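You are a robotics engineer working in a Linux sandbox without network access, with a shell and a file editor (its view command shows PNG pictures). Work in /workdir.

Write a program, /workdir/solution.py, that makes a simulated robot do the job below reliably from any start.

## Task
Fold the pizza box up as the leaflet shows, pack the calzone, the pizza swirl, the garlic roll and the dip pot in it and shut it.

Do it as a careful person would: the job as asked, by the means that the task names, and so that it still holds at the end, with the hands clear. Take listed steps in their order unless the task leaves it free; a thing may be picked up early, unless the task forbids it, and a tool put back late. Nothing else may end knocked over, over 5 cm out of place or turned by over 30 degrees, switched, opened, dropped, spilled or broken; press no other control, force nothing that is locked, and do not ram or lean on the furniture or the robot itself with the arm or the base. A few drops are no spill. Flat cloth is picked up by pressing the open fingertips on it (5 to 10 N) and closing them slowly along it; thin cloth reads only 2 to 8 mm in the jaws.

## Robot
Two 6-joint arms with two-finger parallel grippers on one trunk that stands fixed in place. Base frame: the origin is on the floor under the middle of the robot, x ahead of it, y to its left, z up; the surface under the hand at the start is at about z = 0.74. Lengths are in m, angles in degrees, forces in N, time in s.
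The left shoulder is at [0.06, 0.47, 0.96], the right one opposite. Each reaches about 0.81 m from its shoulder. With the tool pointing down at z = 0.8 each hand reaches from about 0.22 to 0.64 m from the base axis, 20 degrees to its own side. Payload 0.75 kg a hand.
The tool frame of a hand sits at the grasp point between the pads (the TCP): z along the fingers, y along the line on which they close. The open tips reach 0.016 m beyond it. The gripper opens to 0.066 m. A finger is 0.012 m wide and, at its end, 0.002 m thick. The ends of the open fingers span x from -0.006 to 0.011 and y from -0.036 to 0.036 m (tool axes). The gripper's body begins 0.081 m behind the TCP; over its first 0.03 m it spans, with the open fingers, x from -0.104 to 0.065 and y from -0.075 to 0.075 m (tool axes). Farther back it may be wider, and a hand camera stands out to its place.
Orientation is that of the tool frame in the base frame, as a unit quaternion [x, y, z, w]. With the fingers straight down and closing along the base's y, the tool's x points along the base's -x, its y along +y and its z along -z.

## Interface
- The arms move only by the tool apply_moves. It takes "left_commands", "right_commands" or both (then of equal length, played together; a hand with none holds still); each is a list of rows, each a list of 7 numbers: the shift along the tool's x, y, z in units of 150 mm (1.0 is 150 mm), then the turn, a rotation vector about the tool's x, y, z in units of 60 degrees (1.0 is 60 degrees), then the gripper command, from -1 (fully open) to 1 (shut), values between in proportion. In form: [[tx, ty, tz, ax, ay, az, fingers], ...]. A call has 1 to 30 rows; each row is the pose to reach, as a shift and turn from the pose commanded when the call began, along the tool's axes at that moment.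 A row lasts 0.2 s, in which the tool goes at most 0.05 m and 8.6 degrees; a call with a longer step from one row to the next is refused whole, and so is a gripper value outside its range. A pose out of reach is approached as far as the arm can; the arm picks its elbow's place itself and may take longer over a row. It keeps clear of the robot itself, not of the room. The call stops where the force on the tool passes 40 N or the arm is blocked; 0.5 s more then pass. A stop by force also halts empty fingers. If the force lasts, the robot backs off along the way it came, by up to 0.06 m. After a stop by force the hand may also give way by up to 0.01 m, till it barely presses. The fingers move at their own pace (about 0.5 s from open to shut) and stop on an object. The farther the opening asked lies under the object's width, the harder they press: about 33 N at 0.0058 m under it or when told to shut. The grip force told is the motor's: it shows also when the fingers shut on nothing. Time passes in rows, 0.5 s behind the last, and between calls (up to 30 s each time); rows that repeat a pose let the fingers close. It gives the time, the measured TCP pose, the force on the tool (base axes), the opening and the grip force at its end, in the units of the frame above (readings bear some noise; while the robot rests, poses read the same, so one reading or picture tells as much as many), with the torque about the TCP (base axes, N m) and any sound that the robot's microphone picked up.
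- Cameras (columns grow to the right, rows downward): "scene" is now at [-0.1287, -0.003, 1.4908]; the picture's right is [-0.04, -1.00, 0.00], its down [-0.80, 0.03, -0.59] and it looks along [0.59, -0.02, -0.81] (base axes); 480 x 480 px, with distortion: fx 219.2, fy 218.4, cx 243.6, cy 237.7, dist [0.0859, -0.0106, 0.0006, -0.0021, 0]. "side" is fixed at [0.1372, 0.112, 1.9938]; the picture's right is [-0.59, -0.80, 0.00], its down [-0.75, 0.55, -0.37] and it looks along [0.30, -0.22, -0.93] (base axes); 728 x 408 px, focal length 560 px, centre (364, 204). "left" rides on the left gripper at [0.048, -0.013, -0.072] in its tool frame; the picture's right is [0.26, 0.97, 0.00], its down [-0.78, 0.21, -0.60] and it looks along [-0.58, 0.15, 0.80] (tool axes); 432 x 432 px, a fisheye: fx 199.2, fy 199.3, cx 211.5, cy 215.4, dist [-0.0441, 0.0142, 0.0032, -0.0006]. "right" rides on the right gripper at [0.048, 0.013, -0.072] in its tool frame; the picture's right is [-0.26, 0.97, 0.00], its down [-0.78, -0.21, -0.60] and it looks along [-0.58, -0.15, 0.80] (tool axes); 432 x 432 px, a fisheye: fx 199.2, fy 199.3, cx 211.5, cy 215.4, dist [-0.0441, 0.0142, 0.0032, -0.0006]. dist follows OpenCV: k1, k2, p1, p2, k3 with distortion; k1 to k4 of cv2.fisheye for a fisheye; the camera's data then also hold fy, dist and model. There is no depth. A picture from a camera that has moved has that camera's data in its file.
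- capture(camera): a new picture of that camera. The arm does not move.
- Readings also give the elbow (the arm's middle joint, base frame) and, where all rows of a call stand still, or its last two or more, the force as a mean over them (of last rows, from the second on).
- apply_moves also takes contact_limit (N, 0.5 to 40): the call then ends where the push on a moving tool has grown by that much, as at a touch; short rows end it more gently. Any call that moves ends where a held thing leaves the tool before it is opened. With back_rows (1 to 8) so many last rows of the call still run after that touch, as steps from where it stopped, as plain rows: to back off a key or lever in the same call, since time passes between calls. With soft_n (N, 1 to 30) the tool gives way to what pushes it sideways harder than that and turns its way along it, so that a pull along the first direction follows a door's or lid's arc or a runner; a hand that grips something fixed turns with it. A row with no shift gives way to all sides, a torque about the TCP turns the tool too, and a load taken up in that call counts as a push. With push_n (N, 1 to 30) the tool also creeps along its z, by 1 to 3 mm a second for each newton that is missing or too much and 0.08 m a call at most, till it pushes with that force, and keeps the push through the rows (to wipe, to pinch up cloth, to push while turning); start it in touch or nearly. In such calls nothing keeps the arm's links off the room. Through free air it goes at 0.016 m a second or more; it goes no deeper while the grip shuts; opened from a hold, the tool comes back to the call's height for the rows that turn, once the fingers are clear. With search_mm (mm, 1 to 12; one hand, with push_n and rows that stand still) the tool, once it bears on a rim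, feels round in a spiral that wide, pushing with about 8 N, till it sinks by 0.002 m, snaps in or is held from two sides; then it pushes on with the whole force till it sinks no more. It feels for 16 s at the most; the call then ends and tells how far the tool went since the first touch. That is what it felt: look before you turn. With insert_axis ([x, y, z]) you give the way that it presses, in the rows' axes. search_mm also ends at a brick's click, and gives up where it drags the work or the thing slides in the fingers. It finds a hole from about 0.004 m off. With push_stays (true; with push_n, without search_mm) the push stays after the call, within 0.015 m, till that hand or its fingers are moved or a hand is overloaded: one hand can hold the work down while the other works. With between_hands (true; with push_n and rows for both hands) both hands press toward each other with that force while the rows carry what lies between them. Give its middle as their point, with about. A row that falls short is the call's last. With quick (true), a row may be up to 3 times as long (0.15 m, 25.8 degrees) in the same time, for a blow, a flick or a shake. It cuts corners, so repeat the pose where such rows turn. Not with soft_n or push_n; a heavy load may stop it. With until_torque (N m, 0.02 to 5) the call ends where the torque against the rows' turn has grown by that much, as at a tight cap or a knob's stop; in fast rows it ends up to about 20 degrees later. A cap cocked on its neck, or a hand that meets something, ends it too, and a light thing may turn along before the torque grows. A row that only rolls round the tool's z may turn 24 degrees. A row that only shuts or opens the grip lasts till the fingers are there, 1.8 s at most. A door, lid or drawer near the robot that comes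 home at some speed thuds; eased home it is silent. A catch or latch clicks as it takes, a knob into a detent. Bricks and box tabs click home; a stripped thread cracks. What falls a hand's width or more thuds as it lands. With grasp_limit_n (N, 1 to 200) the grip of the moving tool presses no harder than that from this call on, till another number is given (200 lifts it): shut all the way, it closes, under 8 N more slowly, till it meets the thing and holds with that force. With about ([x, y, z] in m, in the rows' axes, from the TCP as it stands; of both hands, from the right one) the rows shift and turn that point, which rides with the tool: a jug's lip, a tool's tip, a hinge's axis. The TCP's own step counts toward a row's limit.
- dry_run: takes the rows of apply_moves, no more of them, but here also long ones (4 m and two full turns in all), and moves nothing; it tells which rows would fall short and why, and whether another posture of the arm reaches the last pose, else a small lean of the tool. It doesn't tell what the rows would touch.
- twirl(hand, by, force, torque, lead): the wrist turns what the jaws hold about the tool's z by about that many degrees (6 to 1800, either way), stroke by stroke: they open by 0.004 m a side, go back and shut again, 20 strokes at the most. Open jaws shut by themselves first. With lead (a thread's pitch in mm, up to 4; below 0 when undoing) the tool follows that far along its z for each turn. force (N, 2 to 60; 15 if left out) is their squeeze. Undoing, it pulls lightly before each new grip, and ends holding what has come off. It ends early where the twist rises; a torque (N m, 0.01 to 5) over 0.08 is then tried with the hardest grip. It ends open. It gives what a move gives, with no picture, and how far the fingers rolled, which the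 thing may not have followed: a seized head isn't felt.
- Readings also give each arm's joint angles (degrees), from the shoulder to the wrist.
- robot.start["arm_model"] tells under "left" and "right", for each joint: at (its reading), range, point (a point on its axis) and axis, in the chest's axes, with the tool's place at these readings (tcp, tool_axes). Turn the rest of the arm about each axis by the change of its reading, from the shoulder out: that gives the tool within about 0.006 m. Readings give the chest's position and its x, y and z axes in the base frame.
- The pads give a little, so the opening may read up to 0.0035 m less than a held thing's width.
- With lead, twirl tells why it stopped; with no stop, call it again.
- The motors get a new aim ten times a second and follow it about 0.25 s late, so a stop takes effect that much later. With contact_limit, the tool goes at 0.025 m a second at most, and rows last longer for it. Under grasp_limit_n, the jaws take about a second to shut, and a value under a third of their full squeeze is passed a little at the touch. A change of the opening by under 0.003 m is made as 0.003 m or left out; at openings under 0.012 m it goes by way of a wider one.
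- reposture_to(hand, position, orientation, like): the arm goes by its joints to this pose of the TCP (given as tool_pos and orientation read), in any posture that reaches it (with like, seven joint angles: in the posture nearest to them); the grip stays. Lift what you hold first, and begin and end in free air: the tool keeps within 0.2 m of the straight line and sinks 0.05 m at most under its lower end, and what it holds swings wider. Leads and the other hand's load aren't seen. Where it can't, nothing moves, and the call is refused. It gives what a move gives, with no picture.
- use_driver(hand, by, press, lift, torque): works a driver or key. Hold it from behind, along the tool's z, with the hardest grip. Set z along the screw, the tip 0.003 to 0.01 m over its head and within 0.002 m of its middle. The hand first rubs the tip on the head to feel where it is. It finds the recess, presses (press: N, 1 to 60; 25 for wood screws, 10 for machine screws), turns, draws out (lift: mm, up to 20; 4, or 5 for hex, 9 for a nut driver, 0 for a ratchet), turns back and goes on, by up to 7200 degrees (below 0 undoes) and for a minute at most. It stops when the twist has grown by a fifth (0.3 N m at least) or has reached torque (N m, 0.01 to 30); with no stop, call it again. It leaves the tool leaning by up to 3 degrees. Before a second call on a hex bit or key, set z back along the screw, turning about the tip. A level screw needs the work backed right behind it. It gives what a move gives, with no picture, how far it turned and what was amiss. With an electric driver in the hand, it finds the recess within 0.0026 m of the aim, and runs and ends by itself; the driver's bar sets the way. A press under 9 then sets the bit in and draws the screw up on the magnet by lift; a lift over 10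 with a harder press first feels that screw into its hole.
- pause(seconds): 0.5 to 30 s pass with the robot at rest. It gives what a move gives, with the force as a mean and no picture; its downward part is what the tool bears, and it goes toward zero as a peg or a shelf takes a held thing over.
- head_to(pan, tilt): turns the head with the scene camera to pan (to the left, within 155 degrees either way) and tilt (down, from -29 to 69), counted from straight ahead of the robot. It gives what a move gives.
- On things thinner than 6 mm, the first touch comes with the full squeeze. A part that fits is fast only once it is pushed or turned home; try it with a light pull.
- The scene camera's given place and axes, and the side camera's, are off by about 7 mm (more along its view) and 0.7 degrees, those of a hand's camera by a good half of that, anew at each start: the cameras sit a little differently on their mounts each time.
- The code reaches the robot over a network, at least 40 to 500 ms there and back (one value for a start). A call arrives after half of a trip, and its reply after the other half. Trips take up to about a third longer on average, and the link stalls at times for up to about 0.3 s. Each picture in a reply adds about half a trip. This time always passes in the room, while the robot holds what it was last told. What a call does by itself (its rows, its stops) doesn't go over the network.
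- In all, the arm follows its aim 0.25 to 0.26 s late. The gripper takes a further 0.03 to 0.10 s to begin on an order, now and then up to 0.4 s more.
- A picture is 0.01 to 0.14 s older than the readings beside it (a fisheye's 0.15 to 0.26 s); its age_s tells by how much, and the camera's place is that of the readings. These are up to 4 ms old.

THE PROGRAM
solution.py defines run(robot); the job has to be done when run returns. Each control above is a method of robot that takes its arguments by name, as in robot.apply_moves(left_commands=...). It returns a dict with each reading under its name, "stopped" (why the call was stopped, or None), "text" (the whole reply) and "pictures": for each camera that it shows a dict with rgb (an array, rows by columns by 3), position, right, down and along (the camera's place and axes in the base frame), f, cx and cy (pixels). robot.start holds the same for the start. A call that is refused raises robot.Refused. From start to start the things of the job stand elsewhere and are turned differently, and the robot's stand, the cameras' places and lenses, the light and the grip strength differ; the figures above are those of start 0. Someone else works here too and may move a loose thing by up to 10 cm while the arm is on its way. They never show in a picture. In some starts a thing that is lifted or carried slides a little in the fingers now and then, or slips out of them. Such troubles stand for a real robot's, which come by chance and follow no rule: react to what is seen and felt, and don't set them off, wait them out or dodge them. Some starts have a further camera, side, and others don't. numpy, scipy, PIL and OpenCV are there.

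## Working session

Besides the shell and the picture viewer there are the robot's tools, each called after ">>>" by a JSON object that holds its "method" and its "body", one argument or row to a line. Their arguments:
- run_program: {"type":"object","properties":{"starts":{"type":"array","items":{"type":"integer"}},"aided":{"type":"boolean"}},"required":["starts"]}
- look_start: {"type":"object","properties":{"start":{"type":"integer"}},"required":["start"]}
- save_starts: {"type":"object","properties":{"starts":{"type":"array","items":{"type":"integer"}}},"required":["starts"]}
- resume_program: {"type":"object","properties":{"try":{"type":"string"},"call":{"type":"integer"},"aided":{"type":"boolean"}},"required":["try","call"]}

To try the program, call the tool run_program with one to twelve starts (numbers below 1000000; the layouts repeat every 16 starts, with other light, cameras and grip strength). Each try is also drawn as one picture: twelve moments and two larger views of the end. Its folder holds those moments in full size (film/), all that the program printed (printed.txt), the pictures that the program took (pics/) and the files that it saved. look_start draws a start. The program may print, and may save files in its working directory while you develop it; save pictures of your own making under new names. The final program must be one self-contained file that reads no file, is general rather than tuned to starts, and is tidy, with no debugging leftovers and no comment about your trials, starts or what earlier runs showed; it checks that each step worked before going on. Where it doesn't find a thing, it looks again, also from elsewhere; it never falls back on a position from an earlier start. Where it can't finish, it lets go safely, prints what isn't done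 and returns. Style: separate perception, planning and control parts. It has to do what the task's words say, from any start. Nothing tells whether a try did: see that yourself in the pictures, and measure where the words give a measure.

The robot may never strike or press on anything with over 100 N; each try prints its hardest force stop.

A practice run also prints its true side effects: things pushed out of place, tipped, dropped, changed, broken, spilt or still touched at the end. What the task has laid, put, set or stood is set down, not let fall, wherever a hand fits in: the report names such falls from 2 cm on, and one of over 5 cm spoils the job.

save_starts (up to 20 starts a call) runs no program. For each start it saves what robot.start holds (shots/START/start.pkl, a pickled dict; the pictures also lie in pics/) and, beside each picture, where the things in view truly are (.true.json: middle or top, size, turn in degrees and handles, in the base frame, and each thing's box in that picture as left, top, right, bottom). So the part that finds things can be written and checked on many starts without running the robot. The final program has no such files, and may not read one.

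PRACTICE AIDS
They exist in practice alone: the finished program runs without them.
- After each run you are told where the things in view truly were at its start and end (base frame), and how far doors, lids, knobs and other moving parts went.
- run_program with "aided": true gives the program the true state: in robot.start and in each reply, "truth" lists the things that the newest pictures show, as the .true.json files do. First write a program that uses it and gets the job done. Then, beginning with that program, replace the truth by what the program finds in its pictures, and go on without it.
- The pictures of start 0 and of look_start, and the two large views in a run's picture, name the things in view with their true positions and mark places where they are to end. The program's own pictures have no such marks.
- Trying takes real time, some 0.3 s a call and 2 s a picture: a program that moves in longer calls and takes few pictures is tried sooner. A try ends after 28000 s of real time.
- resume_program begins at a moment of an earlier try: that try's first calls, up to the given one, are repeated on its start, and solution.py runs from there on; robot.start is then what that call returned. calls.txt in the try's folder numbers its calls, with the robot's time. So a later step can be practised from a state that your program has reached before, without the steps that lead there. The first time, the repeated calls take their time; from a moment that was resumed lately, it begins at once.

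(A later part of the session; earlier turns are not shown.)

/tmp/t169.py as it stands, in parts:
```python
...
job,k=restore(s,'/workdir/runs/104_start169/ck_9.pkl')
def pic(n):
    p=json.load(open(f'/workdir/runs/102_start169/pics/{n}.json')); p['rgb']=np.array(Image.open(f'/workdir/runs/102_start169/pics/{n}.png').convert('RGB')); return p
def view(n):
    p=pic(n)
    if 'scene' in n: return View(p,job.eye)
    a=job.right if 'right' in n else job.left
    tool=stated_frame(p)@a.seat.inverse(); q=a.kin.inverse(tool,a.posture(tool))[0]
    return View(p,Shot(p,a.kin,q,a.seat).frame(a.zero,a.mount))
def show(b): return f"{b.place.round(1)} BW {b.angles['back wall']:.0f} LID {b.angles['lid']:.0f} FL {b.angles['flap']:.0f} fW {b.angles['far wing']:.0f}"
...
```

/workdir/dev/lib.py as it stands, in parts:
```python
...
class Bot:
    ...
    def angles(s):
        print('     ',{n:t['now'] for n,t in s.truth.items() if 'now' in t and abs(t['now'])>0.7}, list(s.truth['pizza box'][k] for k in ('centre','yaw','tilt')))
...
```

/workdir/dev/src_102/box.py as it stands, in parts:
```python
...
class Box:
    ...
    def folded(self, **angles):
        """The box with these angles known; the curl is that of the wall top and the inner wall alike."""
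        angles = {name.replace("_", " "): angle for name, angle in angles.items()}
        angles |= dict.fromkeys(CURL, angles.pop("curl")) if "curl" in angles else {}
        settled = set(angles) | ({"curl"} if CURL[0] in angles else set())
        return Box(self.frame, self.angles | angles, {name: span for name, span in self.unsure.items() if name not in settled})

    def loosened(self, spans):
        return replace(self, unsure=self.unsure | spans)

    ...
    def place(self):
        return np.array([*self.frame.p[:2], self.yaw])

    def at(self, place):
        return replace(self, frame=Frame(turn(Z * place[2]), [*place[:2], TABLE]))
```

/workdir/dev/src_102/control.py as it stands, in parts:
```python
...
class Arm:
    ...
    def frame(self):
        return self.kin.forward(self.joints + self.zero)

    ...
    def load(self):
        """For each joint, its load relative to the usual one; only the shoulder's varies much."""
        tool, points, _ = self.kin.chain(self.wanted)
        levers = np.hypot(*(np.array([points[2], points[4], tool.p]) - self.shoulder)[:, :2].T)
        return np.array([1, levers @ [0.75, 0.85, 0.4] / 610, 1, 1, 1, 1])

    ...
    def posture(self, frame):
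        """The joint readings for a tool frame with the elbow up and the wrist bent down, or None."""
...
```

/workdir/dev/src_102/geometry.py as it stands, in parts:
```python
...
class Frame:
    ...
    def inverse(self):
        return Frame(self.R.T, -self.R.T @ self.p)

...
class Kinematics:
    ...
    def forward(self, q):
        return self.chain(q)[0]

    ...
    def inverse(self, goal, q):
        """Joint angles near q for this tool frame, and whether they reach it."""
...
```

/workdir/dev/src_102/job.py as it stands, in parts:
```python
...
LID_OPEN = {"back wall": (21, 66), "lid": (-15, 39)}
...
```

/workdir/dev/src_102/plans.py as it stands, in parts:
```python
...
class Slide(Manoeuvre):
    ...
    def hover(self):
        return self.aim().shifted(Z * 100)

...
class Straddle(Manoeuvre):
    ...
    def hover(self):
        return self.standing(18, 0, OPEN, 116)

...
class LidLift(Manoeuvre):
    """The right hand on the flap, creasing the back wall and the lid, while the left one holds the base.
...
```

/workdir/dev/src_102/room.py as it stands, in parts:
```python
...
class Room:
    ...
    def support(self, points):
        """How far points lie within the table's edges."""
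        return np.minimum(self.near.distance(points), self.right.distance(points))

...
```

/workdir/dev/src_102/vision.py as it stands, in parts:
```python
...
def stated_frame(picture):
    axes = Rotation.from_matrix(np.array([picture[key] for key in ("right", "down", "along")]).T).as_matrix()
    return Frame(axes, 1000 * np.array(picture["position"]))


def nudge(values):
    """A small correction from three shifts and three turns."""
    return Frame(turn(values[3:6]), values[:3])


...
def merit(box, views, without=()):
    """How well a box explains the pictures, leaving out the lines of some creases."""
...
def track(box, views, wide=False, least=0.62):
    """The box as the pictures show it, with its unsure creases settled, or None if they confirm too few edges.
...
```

```bash
cd /workdir; cat src/box.py; cat /tmp/t169.py
```

```text
from geometry import *

# ---------------------------------------------------------------------------
# The box. Its frame has its origin on the table under the middle of the base,
# x towards the far side wall and y towards the front wall.
# ---------------------------------------------------------------------------

CARD = 3.0
CURL = ("wall top", "inner wall")
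SIDES = ("far side", "near side")
WINGS = ("far wing", "near wing")
EARS = ("near back ear", "far back ear", "near front ear", "far front ear")


def mirrored(outline):
    return [(-x, y) for x, y in outline][::-1]


def symmetric(half):
    return half + mirrored(half)


@dataclass
class Panel:
    """A panel of the flat blank: where it hinges, which way and how far it extends, its outline."""

    parent: str | None
    hinge: tuple
    outward: tuple
    length: float
    outline: list


def blank_panels():
    side = [(91.5, -93), (139.6, -93), (139.6, 93), (91.5, 93)]
    front_ear = [(94.3, 93), (138.2, 93), (138.2, 133), (128, 152), (94.3, 152)]
    back_ear = [(94.3, -147), (128, -147), (138.2, -129), (138.2, -93), (94.3, -93)]
    wing = [(86.2, -321), (126, -306), (126, -193), (120, -178), (112, -166), (103, -156.5), (94, -151), (86.2, -149)]
    inner = [(87.5, 151.3), (87, 198.5), (67, 198.5), (66, 201.2), (35, 201.2), (34, 198.5)]
    panels = {
        "base": Panel(None, (0, 0), (1, 0), 0, symmetric([(91.5, -96.5), (91.5, 96.5)])),
        "front wall": Panel("base", (0, 96.5), (0, 1), 48.2, symmetric([(92.5, 96.5), (92.5, 144.7)])),
        "wall top": Panel("front wall", (0, 144.7), (0, 1), 6.6, symmetric([(89, 144.7), (89, 151.3)])),
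        "inner wall": Panel("wall top", (0, 151.3), (0, 1), 47.2, symmetric(inner)),
        "back wall": Panel("base", (0, -96.5), (0, -1), 47.5, symmetric([(91.5, -144), (91.5, -96.5)])),
        "lid": Panel("back wall", (0, -144), (0, -1), 184, symmetric([(86.2, -328), (86.2, -144)])),
        "flap": Panel("lid", (0, -328), (0, -1), 39, symmetric([(69, -367), (81, -328)])),
    }
    for end, s, shape in (("far", 1, list), ("near", -1, mirrored)):
        panels[f"{end} side"] = Panel("base", (s * 91.5, 0), (s, 0), 48.1, shape(side))
        panels[f"{end} front ear"] = Panel(f"{end} side", (s * 116, 93), (0, 1), 59, shape(front_ear))
        panels[f"{end} back ear"] = Panel(f"{end} side", (s * 116, -93), (0, -1), 54, shape(back_ear))
        panels[f"{end} wing"] = Panel("lid", (s * 86.2, -250), (s, 0), 39.8, shape(wing))
    return panels


PANELS = blank_panels()


@dataclass
class Box:
    """Where the box is and how far each crease is folded; `unsure` holds the span of each angle that has to be seen again."""

    frame: Frame
    angles: dict = field(default_factory=lambda: {name: 0.0 for name in PANELS if name != "base"})
    unsure: dict = field(default_factory=dict)

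    def placements(self):
        """For each panel, the frame that carries points of the flat blank to their present places."""
        frames = {"base": self.frame}
        for name, panel in PANELS.items():
            if panel.parent:
                axis = np.array([panel.outward[1], -panel.outward[0], 0.0])
                frames[name] = frames[panel.parent] @ Frame.about(np.array([*panel.hinge, CARD / 2]), axis * self.angles[name])
        return frames

    def crease(self, name):
        """Frame in the middle of a crease: x along the unfolded panel, z off its parent's inner face."""
        panel = PANELS[name]
        outward = np.array([*panel.outward, 0.0])
        local = Frame(np.c_[outward, np.cross(Z, outward), Z], [*panel.hinge, CARD / 2])
        return self.placements()[panel.parent] @ local

    def folded(self, **angles):
        """The box with these angles known; the curl is that of the wall top and the inner wall alike."""
        angles = {name.replace("_", " "): angle for name, angle in angles.items()}
        angles |= dict.fromkeys(CURL, angles.pop("curl")) if "curl" in angles else {}
        settled = set(angles) | ({"curl"} if CURL[0] in angles else set())
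        return Box(self.frame, self.angles | angles, {name: span for name, span in self.unsure.items() if name not in settled})

    def loosened(self, spans):
        return replace(self, unsure=self.unsure | spans)

    def angle(self, name):
        return np.mean([self.angles[part] for part in CURL]) if name == "curl" else self.angles[name]

    def raised(self):
        """How far the lid has turned from lying open on the table."""
        return self.angles["back wall"] + self.angles["lid"]

    def known(self):
        """The panels that hang on no unsure crease."""
        names = ["base"]
        for name, panel in PANELS.items():
            if panel.parent in names and ("curl" if name in CURL else name) not in self.unsure:
                names.append(name)
        return names

    @property
    def yaw(self):
        return self.frame.yaw

    @property
    def place(self):
        return np.array([*self.frame.p[:2], self.yaw])

    def at(self, place):
        return replace(self, frame=Frame(turn(Z * place[2]), [*place[:2], TABLE]))
import sys,pickle,json; sys.path.insert(0,'/workdir/src')
from devjob import *
from PIL import Image, ImageDraw
class S: pass
s=S(); s.truth={}
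job,k=restore(s,'/workdir/runs/104_start169/ck_9.pkl')
def pic(n):
    p=json.load(open(f'/workdir/runs/102_start169/pics/{n}.json')); p['rgb']=np.array(Image.open(f'/workdir/runs/102_start169/pics/{n}.png').convert('RGB')); return p
def view(n):
    p=pic(n)
    if 'scene' in n: return View(p,job.eye)
    a=job.right if 'right' in n else job.left
    tool=stated_frame(p)@a.seat.inverse(); q=a.kin.inverse(tool,a.posture(tool))[0]
    return View(p,Shot(p,a.kin,q,a.seat).frame(a.zero,a.mount))
def show(b): return f"{b.place.round(1)} BW {b.angles['back wall']:.0f} LID {b.angles['lid']:.0f} FL {b.angles['flap']:.0f} fW {b.angles['far wing']:.0f}"
if __name__=='__main__':
    prior=job.box.at([350,-133,8]).folded(back_wall=42,lid=14,flap=-5).loosened(LID_OPEN|{'flap':(-26,19)})
    V=[view('867_right'),view('868_scene')]
    b=track(prior,V); print(show(b),support(b,V))
    for n in ('871_right','895_right','920_right','944_right'):
        v=[view(n)]; c=track(b,v); print(n,show(c) if c else None,support(c,v) if c else '')
        c=track(b.loosened(LID_OPEN),v); print('   loose',show(c) if c else None,support(c,v) if c else '')
    print(job.right.zero,job.left.zero)
```

```bash
cd /workdir; cat src/plans.py
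```

```text
from food import *

# ---------------------------------------------------------------------------
# Planning: the tool's poses in each manoeuvre
# ---------------------------------------------------------------------------

OPEN = 66.0
DOWN = np.diag([-1.0, 1.0, -1.0])
CREASE_MOMENT = 140.0
FINGER = ((2, 16), (10, -10), (18, -35), (25, -48), (32, -60))
HAND = np.array([(x, y, z) for x in (-28, 28) for y in (-75, 75) for z in (-81, -125)]
                + [(-104, y, z) for y in (-22, 22) for z in (-81, -125)]
                + [(65, y, z) for y in (-20, 20) for z in (-60, -100)]
                + [(x, y, -225) for x in (-40, 40) for y in (-40, 40)], float)


def fingertip(side=0, width=0.0):
    """The end of a finger's inner face in the tool frame; side 0 is between the two."""
    return np.array([2.5, side * width / 2, 16.0])


@dataclass
class Aim:
    """A tool frame, a jaw opening, and the wrench to exert there (about the TCP, N and N m)."""

    frame: Frame
    width: float
    wrench: np.ndarray = field(default_factory=lambda: np.zeros(6))

    @staticmethod
    def tip_at(point, R, width, side=0, force=(0, 0, 0)):
        return Aim(Frame(R, point - R @ fingertip(side, width)), width).pushing(force, point)

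    def pushing(self, force, point=None):
        lever = self.frame.R @ fingertip() if point is None else point - self.frame.p
        return replace(self, wrench=self.wrench + np.r_[force, np.cross(lever / 1000, force)])

    def twisting(self, torque):
        return replace(self, wrench=self.wrench + np.r_[0, 0, 0, self.frame.R[:, 2] * torque])

    def shifted(self, shift):
        return Aim(self.frame.shifted(shift), self.width)

    def backed(self, distance):
        return self.shifted(-distance * self.frame.R[:, 2])

    def opened(self, width):
        return Aim(self.frame, width)

    def hull(self):
        fingers = [(2.5, side * (self.width / 2 + out), z) for side in (-1, 1) for out, z in FINGER]
        return self.frame(np.r_[fingers, HAND])

    def way_to(self, other, step, swing):
        shift, vector = other.frame.p - self.frame.p, turn_vector(other.frame.R @ self.frame.R.T)
        count = max(1, math.ceil(norm(shift) / step), math.ceil(norm(vector) / swing))
        return [Aim(Frame(turn(vector * s) @ self.frame.R, self.frame.p + shift * s),
                    self.width + (other.width - self.width) * s,
                    self.wrench + (other.wrench - self.wrench) * s)
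                for s in np.arange(1, count + 1) / count]


def pointing(z, y):
    """Tool axes with the fingers along z, closing along y."""
    z = unit(z)
    y = unit(y - z * (y @ z))
    return np.c_[np.cross(y, z), y, z]


def leaning(box, tilt, roll=0.0):
    """The tool leaning towards the box's front; unrolled, it closes across the box with its camera below."""
    return box.frame.R @ turn(-X * tilt) @ pointing(-Z, X) @ turn(Z * roll)


class Manoeuvre:
    """The poses of one piece of work on a box; `option` is one of the ways in which it can be done.

    The wrist has to stay bent by `BEND`, since the force readings are wild where it is straight.
    """

    OPTIONS, BEND = (0,), 7

    def __init__(self, box, option, name=None):
        self.box, self.option, self.name = box, option, name

    def poses(self):
        """The aims that the left and the right arm pass through."""
        return [], []

    def footing(self):
        """Points that need the table under them."""
        return []

    def states(self):
        """The shapes that the box takes on the table."""
        return [self.box]


class Slide(Manoeuvre):
    """Both open fingertips of the right hand on the base, to drag the blank."""

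    def aim(self):
        return Aim.tip_at(self.box.frame([0, -10, CARD]), leaning(self.box, 0, 180), OPEN)

    def hover(self):
        return self.aim().shifted(Z * 100)

    def poses(self):
        return [], [self.aim()]


class Straddle(Manoeuvre):
    """The right hand astride a crease, slanted along it: the inner finger on the parent panel's side."""

    OPTIONS = (0, 10, -10, 20, -20)

    def __init__(self, box, option, name, along=0.0):
        super().__init__(box, option, name)
        self.crease, self.length = box.crease(name) @ Frame(p=Y * along), PANELS[name].length
        self.outer = 1 if name.startswith("near") else -1

    def orientation(self, lean):
        return self.crease.R @ turn(-Y * lean) @ turn(-X * self.option) @ pointing(-Z, self.outer * X)

    def standing(self, inside, lean, width, height=0.0, force=np.zeros(3), share=0.0):
        """The inner fingertip on the parent panel; the outer one bears a share of the force."""
        point = self.crease([-inside, 0, CARD / 2 + height])
        aim = Aim.tip_at(point, self.orientation(lean), width, -self.outer, force * (1 - share))
        return aim.pushing(force * share, aim.frame(fingertip(self.outer, width)))

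    def on_flap(self, angle, radius, lean, width, side, press=0.0):
        """One fingertip on its face of the flap (side 1 is the outer one)."""
        point = self.crease(turn(-Y * angle) @ [radius, 0, -side * CARD / 2])
        return Aim.tip_at(point, self.orientation(lean), width, side * self.outer, -Z * press)

    def gripping(self, angle, depth, lean=None, press=0.0):
        """The flap between the jaws; where the tool leans less than the flap, the jaws part just enough."""
        lean = angle - 90 if lean is None else lean
        gap = (depth + 5) * sin(angle - 90 - lean)
        aim = self.on_flap(angle, self.length - depth, lean, CARD + gap, 1, press)
        return aim if gap > 1 else replace(aim, width=0)

    def hover(self):
        return self.standing(18, 0, OPEN, 116)

    def poses(self):
        return [], [self.gripping(90, 20).opened(26)]


class Handle(Straddle):
    """The grip that steadies the box while its front is folded: on the near side, leaning away from the left hand."""

    OPTIONS = (20,)

    def __init__(self, box, option=20, name="near side"):
        super().__init__(box, option, name, 58)

    def held(self, lift=0.0):
        return self.gripping(90, 20).shifted(Z * lift)


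class Lever(Straddle):
    """Levering a raised flap farther up, with this grip, press on the pivot and push along the panel."""

    BEND = 15
    LEANS = (0, 2.5, 5, 8, 11, 14, 18, 22, 26, 30)
    GRIP, PRESS, PUSH = 9.0, 20.0, 4.0

    def reach(self, angle):
        """How far the flap's edge lies beyond the crease."""
        return self.length * cos(angle) + CARD / 2 * sin(angle)

    def poses(self):
        return [], [self.hover(), *[self.standing(18, lean, OPEN - lean / 2) for lean in (0, 14, 22, 30)]]

    def footing(self):
        return [self.crease([-18, 0, 0]), self.crease([self.length + 2, 0, 0])]


class Prise(Lever):
    """Levering a flat flap off the table, which needs a firm hand that is square to the crease."""

    OPTIONS = (0,)
    LEANS = (-1, 0.5, 2, 3.5, 5, 7, 9) + Lever.LEANS[4:]
    GRIP, PRESS, PUSH = 19.0, 32.0, 7.0

    def poses(self):
        return [], super().poses()[1][:-1]


class Overfold(Straddle):
    """Folding a flap far enough past upright for it to spring back to upright."""

    DEPTH, GOAL = 14.0, 146.0

    def way(self):
        return [self.gripping(angle, self.DEPTH, min(angle - 90, 50), 15 * ((angle - 85) / (self.GOAL - 85)) ** 2)
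                for angle in np.linspace(90, self.GOAL, 12)]

    def poses(self):
        return [], [self.hover(), self.gripping(80, self.DEPTH)] + self.way()[1::2]

    def footing(self):
        return [self.crease([10, 0, 0])]


class Ear(Manoeuvre):
    """The upright right hand on both faces of an ear, while the left one holds the blank down."""

    def __init__(self, box, option, name):
        super().__init__(box, option, name)
        crease = box.crease(name)
        self.up = np.sign(crease.R[2, 1])
        self.hinge, self.out = crease([0, self.up * 8.5, 0]), unit(crease.R[:, 0] * [1, 1, 0])
        self.goal = 163.0 if "front" in name else 175.0
        self.anchor = box.frame([-72 if name == "far front ear" else 72, 185, CARD])

    def aim(self, angle, width, roll=0.0, press=0.0):
        along = turn(-Z * self.up * angle) @ self.out
        R = turn(-Z * self.up * roll) @ pointing(-Z, np.cross(along, Z))
        return Aim.tip_at(self.hinge + along * (PANELS[self.name].length - 17), R, width, force=-Z * press)

    def hold(self):
        return Aim.tip_at(self.anchor, leaning(self.box, 28), 0)

    def poses(self):
        way = [self.aim(angle, 0) for angle in (-40, 0, 45, 90, 135, self.goal)]
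        return [self.hold()], [self.aim(-40, 24).shifted(Z * 20)] + way

    def footing(self):
        return [self.anchor]


class Scoop(Manoeuvre):
    """The lower finger of the open left hand lifts the front, while the right hand tips the box to let it under."""

    ACROSS, LIFT = -57.0, 62.0

    def finger(self, point, tilt):
        R = leaning(self.box, tilt, -90)
        return Aim.tip_at(point, R, OPEN, int(np.sign(R[:, 1] @ self.box.frame.R[:, 1])))

    def under(self, along, height):
        return self.finger(self.box.frame([self.ACROSS, along, height]), 42)

    def behind(self, wall, tilt=42):
        return self.finger(self.box.folded(front_wall=wall).placements()["front wall"]([self.ACROSS, 132.5, 0]), tilt)

    def extent(self):
        """How far the front reaches out."""
        at, back = self.box.placements(), self.box.frame.inverse()
        return max(back(at[name]([0, end, 0]))[1] for name, end in (("wall top", 148), ("inner wall", 201)))

    def way(self):
        """In front of the edge, under it, and on up towards the front wall."""
        edge = self.extent()
        return [self.under(edge + 21, 18), self.under(edge - 27, 16), self.under(edge - 41, min(34, edge - 128))]

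    def hover(self):
        return self.under(190, 110)

    def poses(self):
        left = [self.hover(), *self.way(), self.behind(45), self.behind(90)]
        return left, [Handle(self.box).held(lift).opened(26) for lift in (0, self.LIFT)]

    def footing(self):
        return [Handle(self.box).crease([4, 0, 0])]


class RollOver(Scoop):
    """One left fingertip behind the front wall and the other behind the inner wall, rolling both over the ears."""

    KEYS = [(45, 14, 30, 50, 0), (60, 14, 32, 52, 20), (75, 14, 32, 52, 50), (90, 16, 32, 50, 55), (90, 45, 32, 50, 58),
            (90, 70, 32, 42, 56), (90, 90, 33, 25), (90, 105, 34, 10), (90, 120, 35, 0), (90, 140, 37, 0)]
    AGAIN = [(90, 70, 20, 42), (90, 100, 14, 35), (90, 125, 12, 30), (90, 150, 12, 25)]

    def aim(self, wall, top, radius, tilt, width=None, share=1.0):
        """Without a given width, the jaws open just so far that the outer finger backs the front wall."""
        first = min(max(top / 2, top - 10), 90)
        at = self.box.folded(front_wall=wall, wall_top=first, inner_wall=top - first).placements()
        inner, hinge = at["inner wall"]([self.ACROSS, 151.3 + radius, 0]), at["front wall"]([self.ACROSS, 96.5, 0])
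        R = leaning(self.box, tilt, -90)
        side = -int(np.sign(R[:, 1] @ self.box.frame.R[:, 1]))
        across, normal = -side * R[:, 1], at["front wall"].R[:, 2]
        push = at["inner wall"].R[:, 2] * CREASE_MOMENT / (radius + 3) * share
        if width is not None:
            return Aim.tip_at(inner, R, width, side, push)
        width = (hinge - inner) @ normal / (across @ normal)
        lever = norm(inner + across * width - hinge) if tilt > 91 - wall else 46
        lack = CREASE_MOMENT * share - np.cross(inner - hinge, push) @ self.box.frame.R[:, 0]
        return Aim.tip_at(inner, R, width, side, push).pushing(normal * max(lack, 0) / lever,
                                                               hinge + at["front wall"].R[:, 1] * lever)

    def entry(self):
        """The shut fingers in front of the inner wall's free edge, and then under it."""
        first, edge = self.aim(*self.KEYS[0]), self.box.placements()["inner wall"]([self.ACROSS, 201, 0])
        return [Aim.tip_at(edge + self.box.frame.R @ [0, ahead, -17], first.frame.R, 0) for ahead in (20, -8)]

    def hover(self):
        return self.under(150, 125)

    def poses(self):
        entry = RollOver(self.box.folded(front_wall=45, curl=0), 0).entry()
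        left = [*entry, *[self.aim(*key) for key in self.KEYS[::2]], Seat(self.box, 0).around(10)]
        return left, [Handle(self.box).held().opened(26)]

    def states(self):
        return [self.box.folded(front_wall=min(self.box.angles["front wall"], 45))]


class Seat(Manoeuvre):
    """Squeezing the rolled wall until its tabs find their slots, and pressing them in from above."""

    def around(self, width):
        R = leaning(self.box, 0, -90)
        side = int(np.sign(R[:, 1] @ self.box.frame.R[:, 1]))
        return Aim.tip_at(self.box.frame([Scoop.ACROSS, 99, 9]), R, width, side)

    def on_top(self):
        """The shut right fingers on the wall's far end, leaning away from the left hand."""
        return Aim.tip_at(self.box.frame([72, 94, 54]), leaning(self.box, -40, 180), 0)

    def hover(self):
        return self.on_top().shifted(self.box.frame.R @ [0, -90, 70])


class LidLift(Manoeuvre):
    """The right hand on the flap, creasing the back wall and the lid, while the left one holds the base.

    The keys are angles of the back wall, the lid and the flap, and the seconds for which they are held.
    """

    DEPTH = 18.0
    KEYS = [(0, 0, 70, 0), (30, 8, 50, 0), (60, 8, 25, 0), (91, 8, 5, 0), (91, 38, -15, 10),
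            (88, 22, -40, 0), (60, 16, -35, 0), (44, 15, -5, 0)]

    def aim(self, wall, lid, flap):
        return Straddle(self.box.folded(back_wall=wall, lid=lid), 0, "flap").gripping(flap, self.DEPTH)

    def start(self):
        """The angles at which the flap is taken: it is pinched more upright than it stands where the table is near."""
        angles, raised = self.box.angles, self.box.raised()
        return angles["back wall"], angles["lid"], max(angles["flap"], max(75 - raised, 45) - raised), 0

    def hover(self):
        """Upright over the lid's end."""
        flat = Straddle(self.box.folded(back_wall=0, lid=0), 0, "flap")
        return flat.standing(70, 0, OPEN, 110).shifted(self.box.crease("flap").p - flat.crease.p)

    def hold(self):
        return Aim.tip_at(self.box.frame([-30, 20, CARD]), leaning(self.box, 38, -90), 0)

    def poses(self):
        return [self.hold()], [self.aim(*key[:3]) for key in self.KEYS]

    def states(self):
        return [self.box.folded(back_wall=wall, lid=lid) for wall, lid, _, _ in self.KEYS[:2]]


class FlapFold(LidLift):
    """Creasing the flap of the raised lid."""

    KEYS = [(40, 14, 10, 0), (45, 12, 60, 0), (35, 5, 129, 10), (44, 15, 76, 0)]

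    def states(self):
        return [self.box]


class Wing(FlapFold):
    """The right hand on both faces of a wing, from the raised lid's end.

    As the wing nears the lid, the hand slants away from the flap and draws the lid up against the wing's push.
    """

    OPTIONS, GOAL = (0, 180), 154.0

    def aim(self, angle, width):
        drawn = {name: np.interp(angle, [90, 140], [self.box.angles[name], goal])
                 for name, goal in (("back wall", 42), ("lid", 26))}
        box, slant = self.box.folded(**drawn), np.interp(angle, [60, 135], [0, 30])
        crease, end = box.crease(self.name), -box.placements()["lid"].R[:, 1]
        out = crease.R @ turn(-Y * angle) @ X
        R = pointing(-end * cos(slant) - out * sin(slant), np.cross(end, out)) @ turn(Z * self.option)
        return Aim.tip_at(crease.p + end * 39 + out * 26, R, width)

    def hover(self):
        return self.aim(self.box.angles[self.name], OPEN).backed(80)

    def poses(self):
        way = [self.aim(angle, 0) for angle in np.linspace(15, self.GOAL, 10)]
        return [self.hold()], [self.aim(0, OPEN).backed(80), self.aim(0, 50), *way]


class Closing(Manoeuvre):
    """The right hand pushes the lid over and then backs the box; the left one tucks the flap in."""

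    TUCK = [(70, 80), (71, 92), (72, 102), (73, 112), (77, 112), (80, 110)]

    def hold(self):
        return Aim.tip_at(self.box.frame([-35, 93, 51.5]), leaning(self.box, 38, -90), 0)

    def hover(self):
        return self.hold().backed(90)

    def on_lid(self, wall, lid):
        point = self.box.folded(back_wall=wall, lid=lid).placements()["lid"]([20, -239, 0])
        return Aim.tip_at(point, self.box.frame.R @ turn(X * np.interp(wall, [40, 90], [65, 55])) @ DOWN, 0)

    def backstop(self, gap, rise=0.0):
        return Aim.tip_at(self.box.frame([-15, -98 - gap, 40 + rise]), self.box.frame.R @ turn(X * 50) @ DOWN, 0)

    def corner(self, lid, flap, tilt=None, width=None):
        """One left fingertip on the lid and the other on the flap, or else with the given tilt and opening."""
        at = self.box.folded(back_wall=90, lid=lid, flap=flap).placements()
        upper = at["lid"]([-15, -295, 0])
        if tilt is None:
            span = (at["flap"]([-15, -350, 0]) - upper) @ self.box.frame.R
            tilt, width = atan2(-span[2], span[1]), norm(span)
        R = leaning(self.box, tilt, -90)
        return Aim.tip_at(upper, R, width, int(np.sign(-R[:, 1] @ self.box.frame.R[:, 1])))

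    def poses(self):
        left = [self.hold(), self.corner(69, 74, 8, 62).shifted(Z * 40), self.corner(73, 112), self.corner(90, 90, 8, 62)]
        pushes = [self.on_lid(*key) for key in ((42, 14), (65, 14), (90, 14), (90, 68))]
        return left, pushes + [self.backstop(1), self.backstop(30, 40)]


def holding(tilt, bank=0.0):
    """The tool's frame from the foot of a piece of food, heading along x, with the fingertips just off the ground."""
    R = turn(X * bank) @ turn(-Y * tilt) @ DOWN
    lowest = min((R @ [x, y, 16])[2] for x in (-6, 11) for y in (-30, 30))
    return Frame(R, -(R @ [2.5, 0, 8]) * [1, 1, 0] + Z * (0.5 - lowest))


class Packing(Manoeuvre):
    """The left hand setting the food down; each slot has its place in the box, the tool's heading and its tilt."""

    SLOTS = {"calzone": (-38, 24, 0, 20), "pizza swirl": (35, 36, 10, 20),
             "garlic roll": (35, -30, 15, 31), "dip pot": (-32, -50, 15, 31)}

    def slot(self, food):
        across, along, heading, _ = self.SLOTS[food]
        return self.box.frame @ Frame(turn(Z * (heading - 90)), [across, along, CARD])

    def aim(self, food, hold):
        """A hand that leans far is righted a little, to keep its camera above the other pieces."""
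        excess = max(0, atan2(hold.R[0, 2], -hold.R[2, 2]) - 35)
        return Aim(self.slot(food) @ Frame(turn(Y * excess), Z * (1 + 20 * sin(excess))) @ hold, 0)

    def hover(self):
        return Aim.tip_at(self.box.frame([0, 70, 130]), leaning(self.box, 10), OPEN)

    def poses(self):
        aims = [self.aim(food, holding(slot[3])).opened(56) for food, slot in self.SLOTS.items()]
        return aims + [aim.shifted(Z * 70) for aim in aims], []


def toppling(box, place):
    """The shut left fingers behind a piece of food that stands on edge, and beyond it; in the box they keep off the walls."""
    ends = box.frame.inverse()(place([[-32, 0, 32], [22, 0, 32]]))
    if np.abs(ends.mean(0)[:2]).max() < 95:
        ends[:, :2] = ends[:, :2].clip(-76, 76)
    return [Aim.tip_at(box.frame(end), leaning(box, 15), 0) for end in ends]


@dataclass
class Picking:
    """The left hand round a piece of food, leaning as it will in the box."""

    place: Frame
    hold: Frame
    margin: float = 0.0

    def aim(self):
        return Aim(self.place @ self.hold, OPEN)

    def hover(self):
        return self.aim().backed(70).shifted(Z * 20)


# ---------------------------------------------------------------------------
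# Planning: where on the table a manoeuvre is done
# ---------------------------------------------------------------------------


class Planner:
    """Rates places for the box, given as rows of x, y and yaw, by the least margin in millimetres that they leave."""

    AMPLE = 25.0

    def __init__(self, room, shoulders):
        self.room, self.shoulders = room, shoulders

    @staticmethod
    def carried(points, places, anchored=True):
        """Points of a box at the origin, for the box at each place."""
        points, angle = np.reshape(points, (-1, 3)), np.radians(places[:, 2:])
        x = np.cos(angle) * points[:, 0] - np.sin(angle) * points[:, 1] + places[:, :1] * anchored
        y = np.sin(angle) * points[:, 0] + np.cos(angle) * points[:, 1] + places[:, 1:2] * anchored
        return np.stack([x, y, np.broadcast_to(points[:, 2], x.shape)], -1)

    @staticmethod
    def reach(shoulder, wrists, fingers, jaws, least=Manoeuvre.BEND):
        """The margin to the stretched and the folded arm and to the wrist's limits; `jaws` is None if they may flip."""
        def dot(a, b):
            return (a * b).sum(-1)

        def angle(a, b, axis):
            return np.abs(np.degrees(np.arctan2(dot(np.cross(a, b), axis), dot(a, b))))

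        away = wrists - shoulder
        level, distance = np.hypot(away[..., 0], away[..., 1]), np.linalg.norm(away, axis=-1)
        slope = link_slopes(away)[1]
        forearm = away * [1, 1, 0] * (np.cos(slope) / level)[..., None] + Z * np.sin(slope)[..., None]
        bend, pitch = np.degrees(np.arccos(np.clip(dot(forearm, fingers), -1, 1))), np.cross(forearm, fingers)
        margins = [585 - distance, distance - 230, 3 * (bend - least), 3 * (126 - bend),
                   150 - angle(np.cross(Z, away), pitch, forearm)]
        return np.minimum.reduce(margins + ([] if jaws is None else [2 * (170 - angle(pitch, jaws, fingers))]))

    def clearance(self, points):
        """The margin to the room; a lack of it weighs much more than one of reach."""
        clearance = self.room.clearance(points)
        return 5 + np.minimum(clearance, 5 * clearance)

    def parts(self, manoeuvre, places):
        corners = [frame(np.c_[PANELS[name].outline, np.zeros(len(PANELS[name].outline))])
                   for box in manoeuvre.states() for name, frame in box.placements().items()]
        footing = manoeuvre.footing() + [manoeuvre.box.frame([x, y, 0]) for x in (-70, 70) for y in (-140, 70)]
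        parts = [self.clearance(self.carried(np.vstack(corners), places)),
                 self.room.support(self.carried(footing, places)) + 10]
        for shoulder, aims in zip(self.shoulders, manoeuvre.poses()):
            if aims:
                parts.append(self.clearance(self.carried([aim.hull() for aim in aims], places)))
                fingers, jaws = (self.carried([aim.frame.R[:, i] for aim in aims], places, False) for i in (2, 1))
                wrists = self.carried([aim.backed(WRIST).frame.p for aim in aims], places)
                jaws = None if isinstance(manoeuvre, Ear) else jaws
                parts.append(self.reach(shoulder, wrists, fingers, jaws, manoeuvre.BEND))
        return np.array([part.min(1) for part in parts])

    def margins(self, kind, name, box, places):
        """For each option of a kind of manoeuvre, the margin at each place."""
        origin = replace(box, frame=Frame(p=Z * TABLE))
        return np.array([self.parts(kind(origin, option, name), places).min(0) for option in kind.OPTIONS])

    def rate(self, work, box, places):
        return np.min([self.margins(kind, name, box, places).max(0) for kind, name in work], 0)

    def manoeuvre(self, kind, name, box, goal=None):
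        """The manoeuvre for the box, with the first option that leaves ample margin here and at a goal, or the best one."""
        margins = self.margins(kind, name, box, np.array([box.place, (goal or box).place])).min(1)
        return kind(box, kind.OPTIONS[np.minimum(margins, self.AMPLE).argmax()], name)

    def best_place(self, work, box, may_turn=True):
        """The box at the best place for a list of manoeuvres, and the margin there."""
        yaws = range(-36, 37, 6) if may_turn else [box.yaw]
        places = np.stack(np.meshgrid(range(240, 501, 20), range(-380, -39, 20), yaws), -1).reshape(-1, 3)
        for steps in (np.array([7, 7, 2 * may_turn]), None):
            margins = self.rate(work, box, places)
            merit = np.minimum(margins, 1.8 * self.AMPLE) - np.linalg.norm((places - box.place) * [1, 1, 3], axis=1) / 25
            best = merit.argmax()
            if steps is not None:
                places = places[best] + steps * np.stack(np.meshgrid(*[np.arange(-2, 3)] * 3), -1).reshape(-1, 3)
        return box.at(places[best]), margins[best]

    @staticmethod
    def above(points, things, radius):
        """How far points stay beside or above upright cylinders with these tops."""
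        apart = points[..., None, :] - things
        return np.maximum(np.hypot(apart[..., 0], apart[..., 1]) - radius, apart[..., 2]).min(-1)

    def headroom(self, aims, box):
        """For each aim, how far the hand stays from the room and above the box."""
        hulls, rim = np.array([aim.hull() for aim in aims]), placed(box, Edges.PANEL[::3], Edges.POINT[::3])
        return np.minimum(self.above(hulls, rim, 35), self.room.clearance(hulls)).min(-1)

    def picking(self, food, places, box):
        """The way to take a piece of food that is in reach and clear of the platform, the box and the other pieces."""
        place, shoulder, least = places[food], self.shoulders[0], Packing.SLOTS[food][3]
        heading = atan2(*(place.p - shoulder)[1::-1])
        if food == "calzone":
            heading += (place.yaw - heading + 90) % 180 - 90
        rim = placed(box, Edges.PANEL[::3], Edges.POINT[::3])
        others = np.array([Z * -1e3] + [other.p + Z * 24 for name, other in places.items() if name != food])

        def plan(swing, tilt, bank):
            picking = Picking(Frame(turn(Z * (heading + swing)), place.p), holding(tilt, bank))
            aims = picking.aim(), picking.hover()
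            hull, axes = aims[0].hull(), np.array([aim.frame.R for aim in aims])
            reach = self.reach(shoulder, np.array([aim.backed(WRIST).frame.p for aim in aims]), axes[..., 2], axes[..., 1])
            margins = [reach, self.room.surroundings(hull) + 5, self.above(hull, others, 25), self.above(hull, rim, 8), [10]]
            awkward = 0.05 * abs(swing) + 0.1 * (tilt - least) - 0.25 * bank
            return replace(picking, margin=np.concatenate(margins).min() - awkward)

        swings = (0, -10, 10) if food == "calzone" else range(-60, 61, 15)
        options = product(swings, range(least, 48, 3), (0, -6, -12, -18))
        return max((plan(*option) for option in options), key=lambda picking: picking.margin)


def overviews(arm, box, name):
    """Aims high above a crease, from which the hand's camera looks both ways along it."""
    crease = box.crease(name)
    away = (crease([25, 0, 0]) - arm.shoulder) * [1, 1, 0]
    point = (arm.shoulder + away * min(1, 540 / norm(away))) * [1, 1, 0] + Z * (TABLE + 190)
    found = []
    for heading in (90, 270):
        for offset in (0, 20, -20):
            aim = Aim(Frame(turn(Z * (crease.yaw + heading + offset)) @ DOWN, point), OPEN)
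            q = arm.posture(aim.frame)
            if q is not None and abs(q[5]) < 170:
                found.append((-abs(q[5] - arm.wanted[5]), aim))
                break
    return [aim for _, aim in sorted(found, key=lambda item: item[0])]


def lookout(arm, point):
    """An aim from which the hand's camera looks down on a point, or as near to that as the arm reaches."""
    away = (point - arm.shoulder) * [1, 1, 0]
    over = (arm.shoulder + unit(away) * np.clip(norm(away) - 10, 260, 545)) * [1, 1, 0] + Z * (TABLE + 155)
    return Aim(Frame(turn(Z * atan2(away[1], away[0])) @ DOWN, over), OPEN)


def calibration_poses(arm, blank, room, count=10):
    """Tool frames from which a hand's camera sees the blank, in postures as unlike each other as can be."""
    random, found = np.random.default_rng(1), []
    along, lean = ((-220, 60), (-30, 30)) if arm.name == "right" else ((-40, 100), (-50, 5))
    for _ in range(20000):
        target = blank.frame([random.uniform(-30, 30), random.uniform(*along), 0])
        R = turn(X * random.uniform(*lean)) @ turn(Y * random.uniform(-30, 25)) @ turn(Z * random.uniform(-150, 150)) @ DOWN
        sight = R @ arm.seat.R[:, 2]
        aim = Aim(Frame(R, target + sight / sight[2] * random.uniform(200, 260) - R @ arm.seat.p), OPEN)
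        if (sight[2] < -0.6 and aim.hull()[:, 2].min() > TABLE + 105 and room.clearance(aim.hull()).min() > 60
                and 270 < norm(aim.backed(WRIST).frame.p - arm.shoulder) < 560):
            q = arm.posture(aim.frame)
            if q is not None and 18 < q[4] < 115 and abs(q[3]) < 90 and abs(q[5]) < 160:
                found.append((q, aim))
        if len(found) == 120:
            break
    if len(found) < count:
        raise Failure(f"the {arm.name} hand cannot look at the blank")
    postures, chosen = np.array([q for q, _ in found]) / [15, 15, 20, 25, 20, 60], [0]
    while len(chosen) < count:
        chosen.append(int(np.linalg.norm(postures[:, None] - postures[chosen], axis=2).min(1).argmax()))
    return [found[i][1] for i in sorted(chosen, key=lambda i: postures[i, 5])]
```

```bash
cd /workdir; ls runs/102_start169; ls runs/102_start169/pics | grep -v json | tr '\n' ' '; sed -n 825,900p runs/102_start169/calls.txt | cut -c1-200
```

```text
calls.txt
film
film.png
pics
printed.txt
solution.py
000_left.png 000_right.png 000_scene.png 000_side.png 005_scene.png 010_left.png 014_left.png 017_left.png 021_left.png 025_left.png 028_left.png 032_left.png 035_left.png 039_left.png 043_left.png 049_right.png 052_right.png 056_right.png 060_right.png 063_right.png 067_right.png 071_right.png 074_right.png 078_right.png 081_right.png 084_scene.png 088_right.png 1014_left.png 1023_right.png 1026_right.png 1040_right.png 1046_right.png 1064_left.png 1066_left.png 1069_left.png 1072_left.png 1078_left.png 1095_left.png 1097_left.png 1100_left.png 1102_left.png 1105_left.png 1111_left.png 1128_left.png 1130_left.png 1134_left.png 1136_left.png 1139_left.png 1145_left.png 1162_left.png 1164_left.png 1167_left.png 1169_left.png 1172_left.png 1178_left.png 1195_left.png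 1197_left.png 1200_left.png 1217_scene.png 1220_left.png 1224_scene.png 1225_scene.png 1228_left.png 1232_scene.png 1233_scene.png 1236_left.png 1240_scene.png 124_right.png 128_right.png 131_right.png 156_right.png 160_right.png 163_right.png 182_right.png 186_right.png 189_right.png 214_right.png 218_right.png 221_right.png 240_right.png 244_right.png 247_right.png 263_right.png 296_right.png 299_right.png 302_right.png 328_right.png 331_right.png 334_right.png 358_right.png 362_right.png 365_right.png 383_right.png 386_right.png 389_right.png 407_left.png 416_right.png 431_right.png 435_right.png 451_right.png 455_right.png 471_right.png 477_right.png 494_left.png 503_right.png 519_right.png 525_right.png 541_right.png 556_left.png 579_right.png 583_right.png 586_right.png 600_left.png 642_right.png 646_right.png 649_right.png 662_left.png 679_right.png 695_right.png 727_right.png 730_right.png 733_right.png 746_right.png 760_right.png 784_right.png 787_right.png 790_right.png 815_right.png 818_right.png 821_right.png 838_left.png 847_right.png 867_right.png 868_scene.png 871_right.png 887_left.png 895_right.png 912_left.png 920_right.png 936_left.png 944_right.png 961_right.png 964_right.png 979_right.png 997_right.png 825 1486.6 s apply_moves
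826 1487.8 s pause
827 1487.9 s capture
828 1490.4 s apply_moves
829 1491.9 s apply_moves
830 1493.0 s apply_moves
831 1494.0 s apply_moves
832 1495.9 s apply_moves
833 1498.6 s apply_moves
834 1499.8 s pause
835 1499.9 s capture
836 1503.2 s apply_moves
837 1504.3 s apply_moves
838 1505.4 s apply_moves
839 1507.0 s apply_moves
840 1508.1 s apply_moves
841 1509.2 s apply_moves
842 1511.2 s apply_moves
843 1512.7 s apply_moves
844 1514.5 s apply_moves
845 1516.0 s apply_moves
846 1517.9 s apply_moves
847 1521.6 s apply_moves
848 1525.5 s apply_moves
849 1529.6 s apply_moves
850 1530.8 s pause
851 1531.0 s capture
852 1533.6 s apply_moves
853 1535.1 s apply_moves
854 1536.2 s apply_moves
855 1537.2 s apply_moves
856 1539.1 s apply_moves
857 1541.8 s apply_moves
858 1543.0 s pause
859 1543.1 s capture
860 1545.9 s apply_moves
861 1547.0 s apply_moves
862 1548.1 s apply_moves
863 1549.7 s apply_moves
864 1550.8 s apply_moves
865 1551.8 s apply_moves
866 1553.9 s apply_moves
867 1555.4 s apply_moves
868 1557.2 s apply_moves
869 1558.7 s apply_moves
870 1560.6 s apply_moves
871 1564.3 s apply_moves
872 1566.4 s apply_moves
873 1570.3 s apply_moves
874 1571.5 s pause
875 1571.7 s capture
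876 1574.3 s apply_moves
877 1575.7 s apply_moves
878 1576.8 s apply_moves
879 1577.9 s apply_moves
880 1579.8 s apply_moves
881 1584.0 s apply_moves
882 1585.1 s pause
883 1585.3 s capture
884 1588.0 s apply_moves
885 1589.1 s apply_moves
886 1590.2 s apply_moves
887 1591.8 s apply_moves
888 1592.9 s apply_moves
889 1594.0 s apply_moves
890 1596.0 s apply_moves
891 1598.4 s apply_moves
892 1604.5 s apply_moves
893 1635.1 s pause
894 1639.2 s apply_moves
895 1641.1 s apply_moves
896 1642.6 s apply_moves
897 1644.0 s apply_moves
898 1645.2 s pause
899 1645.3 s capture
900 1651.5 s apply_moves
```

```bash
cd /workdir; cat /tmp/t3.py; echo ------; cat /tmp/t2.py; echo -----; cat /tmp/devsolution.py; echo ----; cat src/devjob.py
```

```text
exec(open('/tmp/t169.py').read().split("if __name__")[0])
import glob,os
names=sorted(os.path.basename(f)[:-4] for f in glob.glob('/workdir/runs/102_start169/pics/*.png')); names.sort(key=lambda n:int(n.split('_')[0]))
sc=[n for n in names if 'scene' in n]; print(names[:26])
sc=[n for n in sc if int(n.split('_')[0])>0]
i0,i1=names.index(sc[0]),names.index(sc[1])
p=pic(sc[0]); box=find_blank(View(p,stated_frame(p)))
shots=[]
for a in job.arms:
    a.zero=np.zeros(6); L=[]
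    for n in names[i0:i1]:
        if a.name in n:
            p=pic(n); tool=stated_frame(p)@a.seat.inverse(); L.append(Shot(p,a.kin,a.kin.inverse(tool,a.posture(tool))[0],a.seat))
    shots.append(L)
fits,blank,ag=calibrate(shots,box); print(ag,[f[0] for f in fits])
for a,f in zip(job.arms,fits): a.zero,a.mount=f
p=pic(sc[1]); v=View(p,stated_frame(p)); v.frame=blank.frame@box.frame.inverse()@v.frame; resect(v,blank,[10]*3+[.7]*3); job.eye=v.frame
pickle.dump((fits,job.eye),open('/tmp/cal169.pkl','wb'))
b=job.box.at([350,-135,8]).folded(back_wall=0,lid=0,flap=70)
for n in ('838_left','847_right'):
    b=track(b,[view(n)]); print(n,show(b),support(b,[view(n)]))
V=[view('867_right'),view('868_scene')]
for d in ([0,0,0],[0,-4,0],[3,0,2],[-3,3,-2]):
    prior=b.at(b.place+d).folded(back_wall=42,lid=14,flap=-5).loosened(LID_OPEN|{'flap':(-26,19)})
    c=track(prior,V); print(show(c),support(c,V),merit(c,V))
------
exec(open('/tmp/t169.py').read().split("if __name__")[0])
a=job.right
for n in ('871_right','895_right','920_right','944_right'):
    p=pic(n); tool=stated_frame(p)@a.seat.inverse(); q=a.kin.inverse(tool,a.posture(tool))[0]; true=a.kin.forward(q+a.zero)
    tip=true(fingertip()+Z*80); print(n,'hover->tip',tip.round(),'elev',round(np.degrees(np.arcsin(-true.R[2,2])),1),'head',round(atan2(true.R[1,2],true.R[0,2])),'corr',(true.p-tool.p).round())
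b=job.box.at([350,-131,6.8]).folded(back_wall=32,lid=19,far_wing=0)
print(Wing(b,0,'far wing').aim(0,46).frame(fingertip()).round())
-----
import sys; sys.path.insert(0,'/workdir/src')
from devjob import *
def run(robot): drive(robot)
----
from job import *
from aided import *
import traceback
class Dev(Job):
    def note(self,*a):
        with open('detail.txt','a') as f: print('%d t%.0f'%(self.robot.calls,self.robot.clock),*a,file=f)
    def keep(self,kind,*data):
        with open('data.pkl','ab') as f: pickle.dump((kind,self.robot.calls,*data),f)
    def look(self,views):
        t=truebox(self.robot); cr=[n for k in self.box.unsure for n in(CURL if k=='curl' else[k])]; before=self.box
        self.keep('look',[(v.picture,v.frame) for v in views],self.box,t)
        super().look(views)
        e=self.box.place-t.place; e[2]=(e[2]+180)%360-180
        bad=norm(e*[1,1,3])>14 or any(abs(self.box.angles[n]-t.angles[n])>14 for n in cr)
        self.note('look',len(views),'at',t.place,'moved',t.place-before.place,'err',e,*['%s %.0f(%+.0f)'%(SHORT[TN.get(n,n)],t.angles[n],self.box.angles[n]-t.angles[n]) for n in cr],'BAD'*bad)
    def see_food(self,view,middle,reach):
        T={n:self.robot.truth[n] for n in FOODS if n in self.robot.truth}
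        P={n:Frame(turn(Z*t['yaw']),[1000*t['centre'][0],1000*t['centre'][1],1000*t['foot_top_z'][0]]) for n,t in T.items()}
        self.keep('foods',view.picture,view.frame,middle,reach,self.room,self.box,P,T)
        seen=super().see_food(view,middle,reach)
        self.note('foods',*['%s %s e%.0f'%(n[:3],p.p.round(),norm(p.p-P[n].p) if n in P else -1) for n,p in seen.items()]); return seen
    def lies_ready(self,food,plan):
        t=self.robot.truth[food]; r=super().lies_ready(food,plan); t=self.robot.truth[food]
        self.keep('ready',self.robot.log[-1][3]['pictures']['left'],self.left.zero,self.left.mount,food,plan,self.room,t,self.left.reply)
        self.note('ready',food,r,'off %.0f'%norm(1000*np.array(t['centre'][:2])-plan.place.p[:2])); return r
    def carry_food(self,plan,goal):
        r=super().carry_food(plan,goal)
        if not r: print('LOST',self.robot.calls)
        return r
    def lever(self,plan):
        a=truebox(self.robot); c=self.robot.calls
        try: super().lever(plan)
        finally:
            b=truebox(self.robot); top=max([0]+[t.get('now',0) for cc,n,k,r in self.robot.log if cc>c for t in r.get('truth') or [] if t['name'].endswith(TN[plan.name])])
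            self.note('lever from %d %s %.0f>%.0f>%.0f'%(c,SHORT[TN[plan.name]],a.angles[plan.name],top,b.angles[plan.name]),'d %.0f %.0f %.0f'%tuple(b.place-a.place))
    def station(self,work):
        g=self.better_place(work)
        if g is not None: self.note('station',work[0][0].__name__,self.box.place,'->',g.place)
        super().station(work)
def drive(robot,resume=None,until=99,cls=Dev,fresh=False,step=None,tries=3):
    spy=Spy(robot)
    if resume: job,first=restore(spy,'/workdir/runs/'+resume); job.__class__=cls
    else: job,first=cls(spy),0
    if fresh:
        spy.calls=fresh
        for a in job.arms: a.reply=robot.start; a.restart(a.width)
        job.box=truebox(spy)
    job.food=getattr(job,'food',{}); job.filled=getattr(job,'filled',False); job.doubts=getattr(job,'doubts',{}); job.misses=0
    for a in job.arms: a.adrift=getattr(a,'adrift',False)
    if step is not None: first=step
    try:
        for k,(label,step) in enumerate(job.steps()):
            if k<first: continue
            if k>=until: break
            for attempt in range(tries):
                try: step(); break
                except Failure as e:
                    where=[f.name for f in traceback.extract_tb(e.__traceback__)][1:4]
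                    job.note('FAIL',label,e,where,spy.state()); print('FAIL',label,spy.calls,str(e)[:70],where[-1])
                    job.clear()
                    if attempt==tries-1: return
            job.note(spy.state()); job.note('done',label); checkpoint(spy,(job,k+1),str(k+1))
            if k==0 and not resume: job.keep('room',job.room,job.box,job.eye,job.scene().picture); checkpoint(spy,(job,k+1),str(k+1))
        else: job.clear()
    except Exception: print(traceback.format_exc()[-900:])
    finally:
        spy._w=[]; spy.show('END '+label)
        spy.log=[(c,n,k,{a:b for a,b in r.items() if a not in('pictures','arm_model')}) for c,n,k,r in spy.log]; spy.save()
```

```bash
cd /workdir; cat > /tmp/t4.py <<'E'
exec(open('/tmp/t169.py').read().split("if __name__")[0])
fits,job.eye=pickle.load(open('/tmp/cal169.pkl','rb'))
for a,f in zip(job.arms,fits): a.zero,a.mount=f
print({k:round(v) for k,v in job.box.angles.items()})
b=job.box.at([350,-135,8]).folded(back_wall=0,lid=0,flap=70)
for n in ('821_right','838_left','847_right'):
    c=track(b,[view(n)]); print(n,show(c) if c else None,support(c,[view(n)]) if c else '')
    b=c or b
a=job.right
p=pic('867_right'); tool=stated_frame(p)@a.seat.inverse(); q=a.kin.inverse(tool,a.posture(tool))[0]; true=a.kin.forward(q+a.zero)
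pr=b.folded(back_wall=42,lid=14,flap=-5)
h=LidLift(pr,0).hover().frame; print('hover real',true.p.round(),round(true.yaw),'from prior',h.p.round(),round(h.yaw))
rng=np.random.default_rng(0)
for i in range(14):
    V=[view('867_right'),view('868_scene')]
    for v in V: v.frame=v.frame@nudge(rng.normal(size=6)*[1,1,1,.15,.15,.15]*(i>0))
    prior=b.at(b.place+rng.normal(size=3)*[5,5,1.5]*(i>0)).folded(back_wall=42,lid=14,flap=-5,near_back_ear=90,far_back_ear=90).loosened(LID_OPEN|{'flap':(-26,19)})
    c=track(prior,V); print(prior.place.round(),show(c) if c else None,np.round(support(c,V),2) if c else '',round(merit(c,V)) if c else '',flush=True)
E
time python /tmp/t4.py
```

```text
{'front wall': 90, 'wall top': 87, 'inner wall': 92, 'back wall': 39, 'lid': 18, 'flap': 0, 'far side': 90, 'far front ear': 86, 'far back ear': 90, 'far wing': 5, 'near side': 89, 'near front ear': 82, 'near back ear': 90, 'near wing': 0}
821_right None 
838_left [ 338.3 -130.6   10.2] BW 0 LID 0 FL 70 fW 5 (392, np.float64(0.798469387755102))
847_right [ 339.4 -129.8    9.8] BW 0 LID 0 FL 70 fW 5 (227, np.float64(0.920704845814978))
hover real [ 385. -353. 1056.] -175 from prior [ 375. -324. 1053.] -170
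[ 339. -130.   10.] [ 350.  -130.9    6.8] BW 32 LID 19 FL 8 fW 5 [833.    0.9] 283
[ 335. -132.   10.] [ 349.3 -131.7    6.9] BW 30 LID 23 FL 0 fW 5 [828.    0.9] 271
[ 346. -126.   10.] [ 349.8 -129.9    7.3] BW 36 LID 15 FL 3 fW 5 [822.    0.8] 231
[ 343. -136.    9.] [ 350.  -129.2    6.9] BW 25 LID 28 FL -3 fW 5 [841.    0.9] 273
[ 344. -133.   13.] [ 344.5 -132.2    5.9] BW 36 LID 18 FL -7 fW 5 [832.    0.7] 207
[ 346. -134.   12.] [ 349.1 -130.3    6.9] BW 25 LID 28 FL -2 fW 5 [839.    0.9] 280
[ 339. -135.   11.] [ 351.9 -130.1    6.5] BW 29 LID 22 FL 6 fW 5 [845.    0.9] 250
[ 343. -126.   12.] [ 351.4 -131.3    7. ] BW 26 LID 28 FL -3 fW 5 [833.    0.9] 282
[ 341. -123.   10.] [ 351.3 -128.7    6.9] BW 24 LID 29 FL -6 fW 5 [842.    0.9] 270
[ 339. -134.   11.] [ 354.  -130.     6.8] BW 32 LID 20 FL 9 fW 5 [842.    0.9] 276
[ 337. -131.   13.] [ 348.8 -130.9    6.9] BW 25 LID 28 FL -4 fW 5 [847.    0.9] 257
[ 345. -139.    9.] [ 348.8 -130.3    6.8] BW 34 LID 18 FL 7 fW 5 [831.    0.9] 277
[ 345. -130.    9.] [ 349.7 -129.4    7. ] BW 25 LID 29 FL -7 fW 5 [838.    0.9] 265
[ 333. -132.   12.] [ 349.4 -129.3    7.2] BW 26 LID 28 FL -1 fW 5 [823.    0.9] 258
real	0m37.877s
user	0m37.555s
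sys	0m0.119s
```

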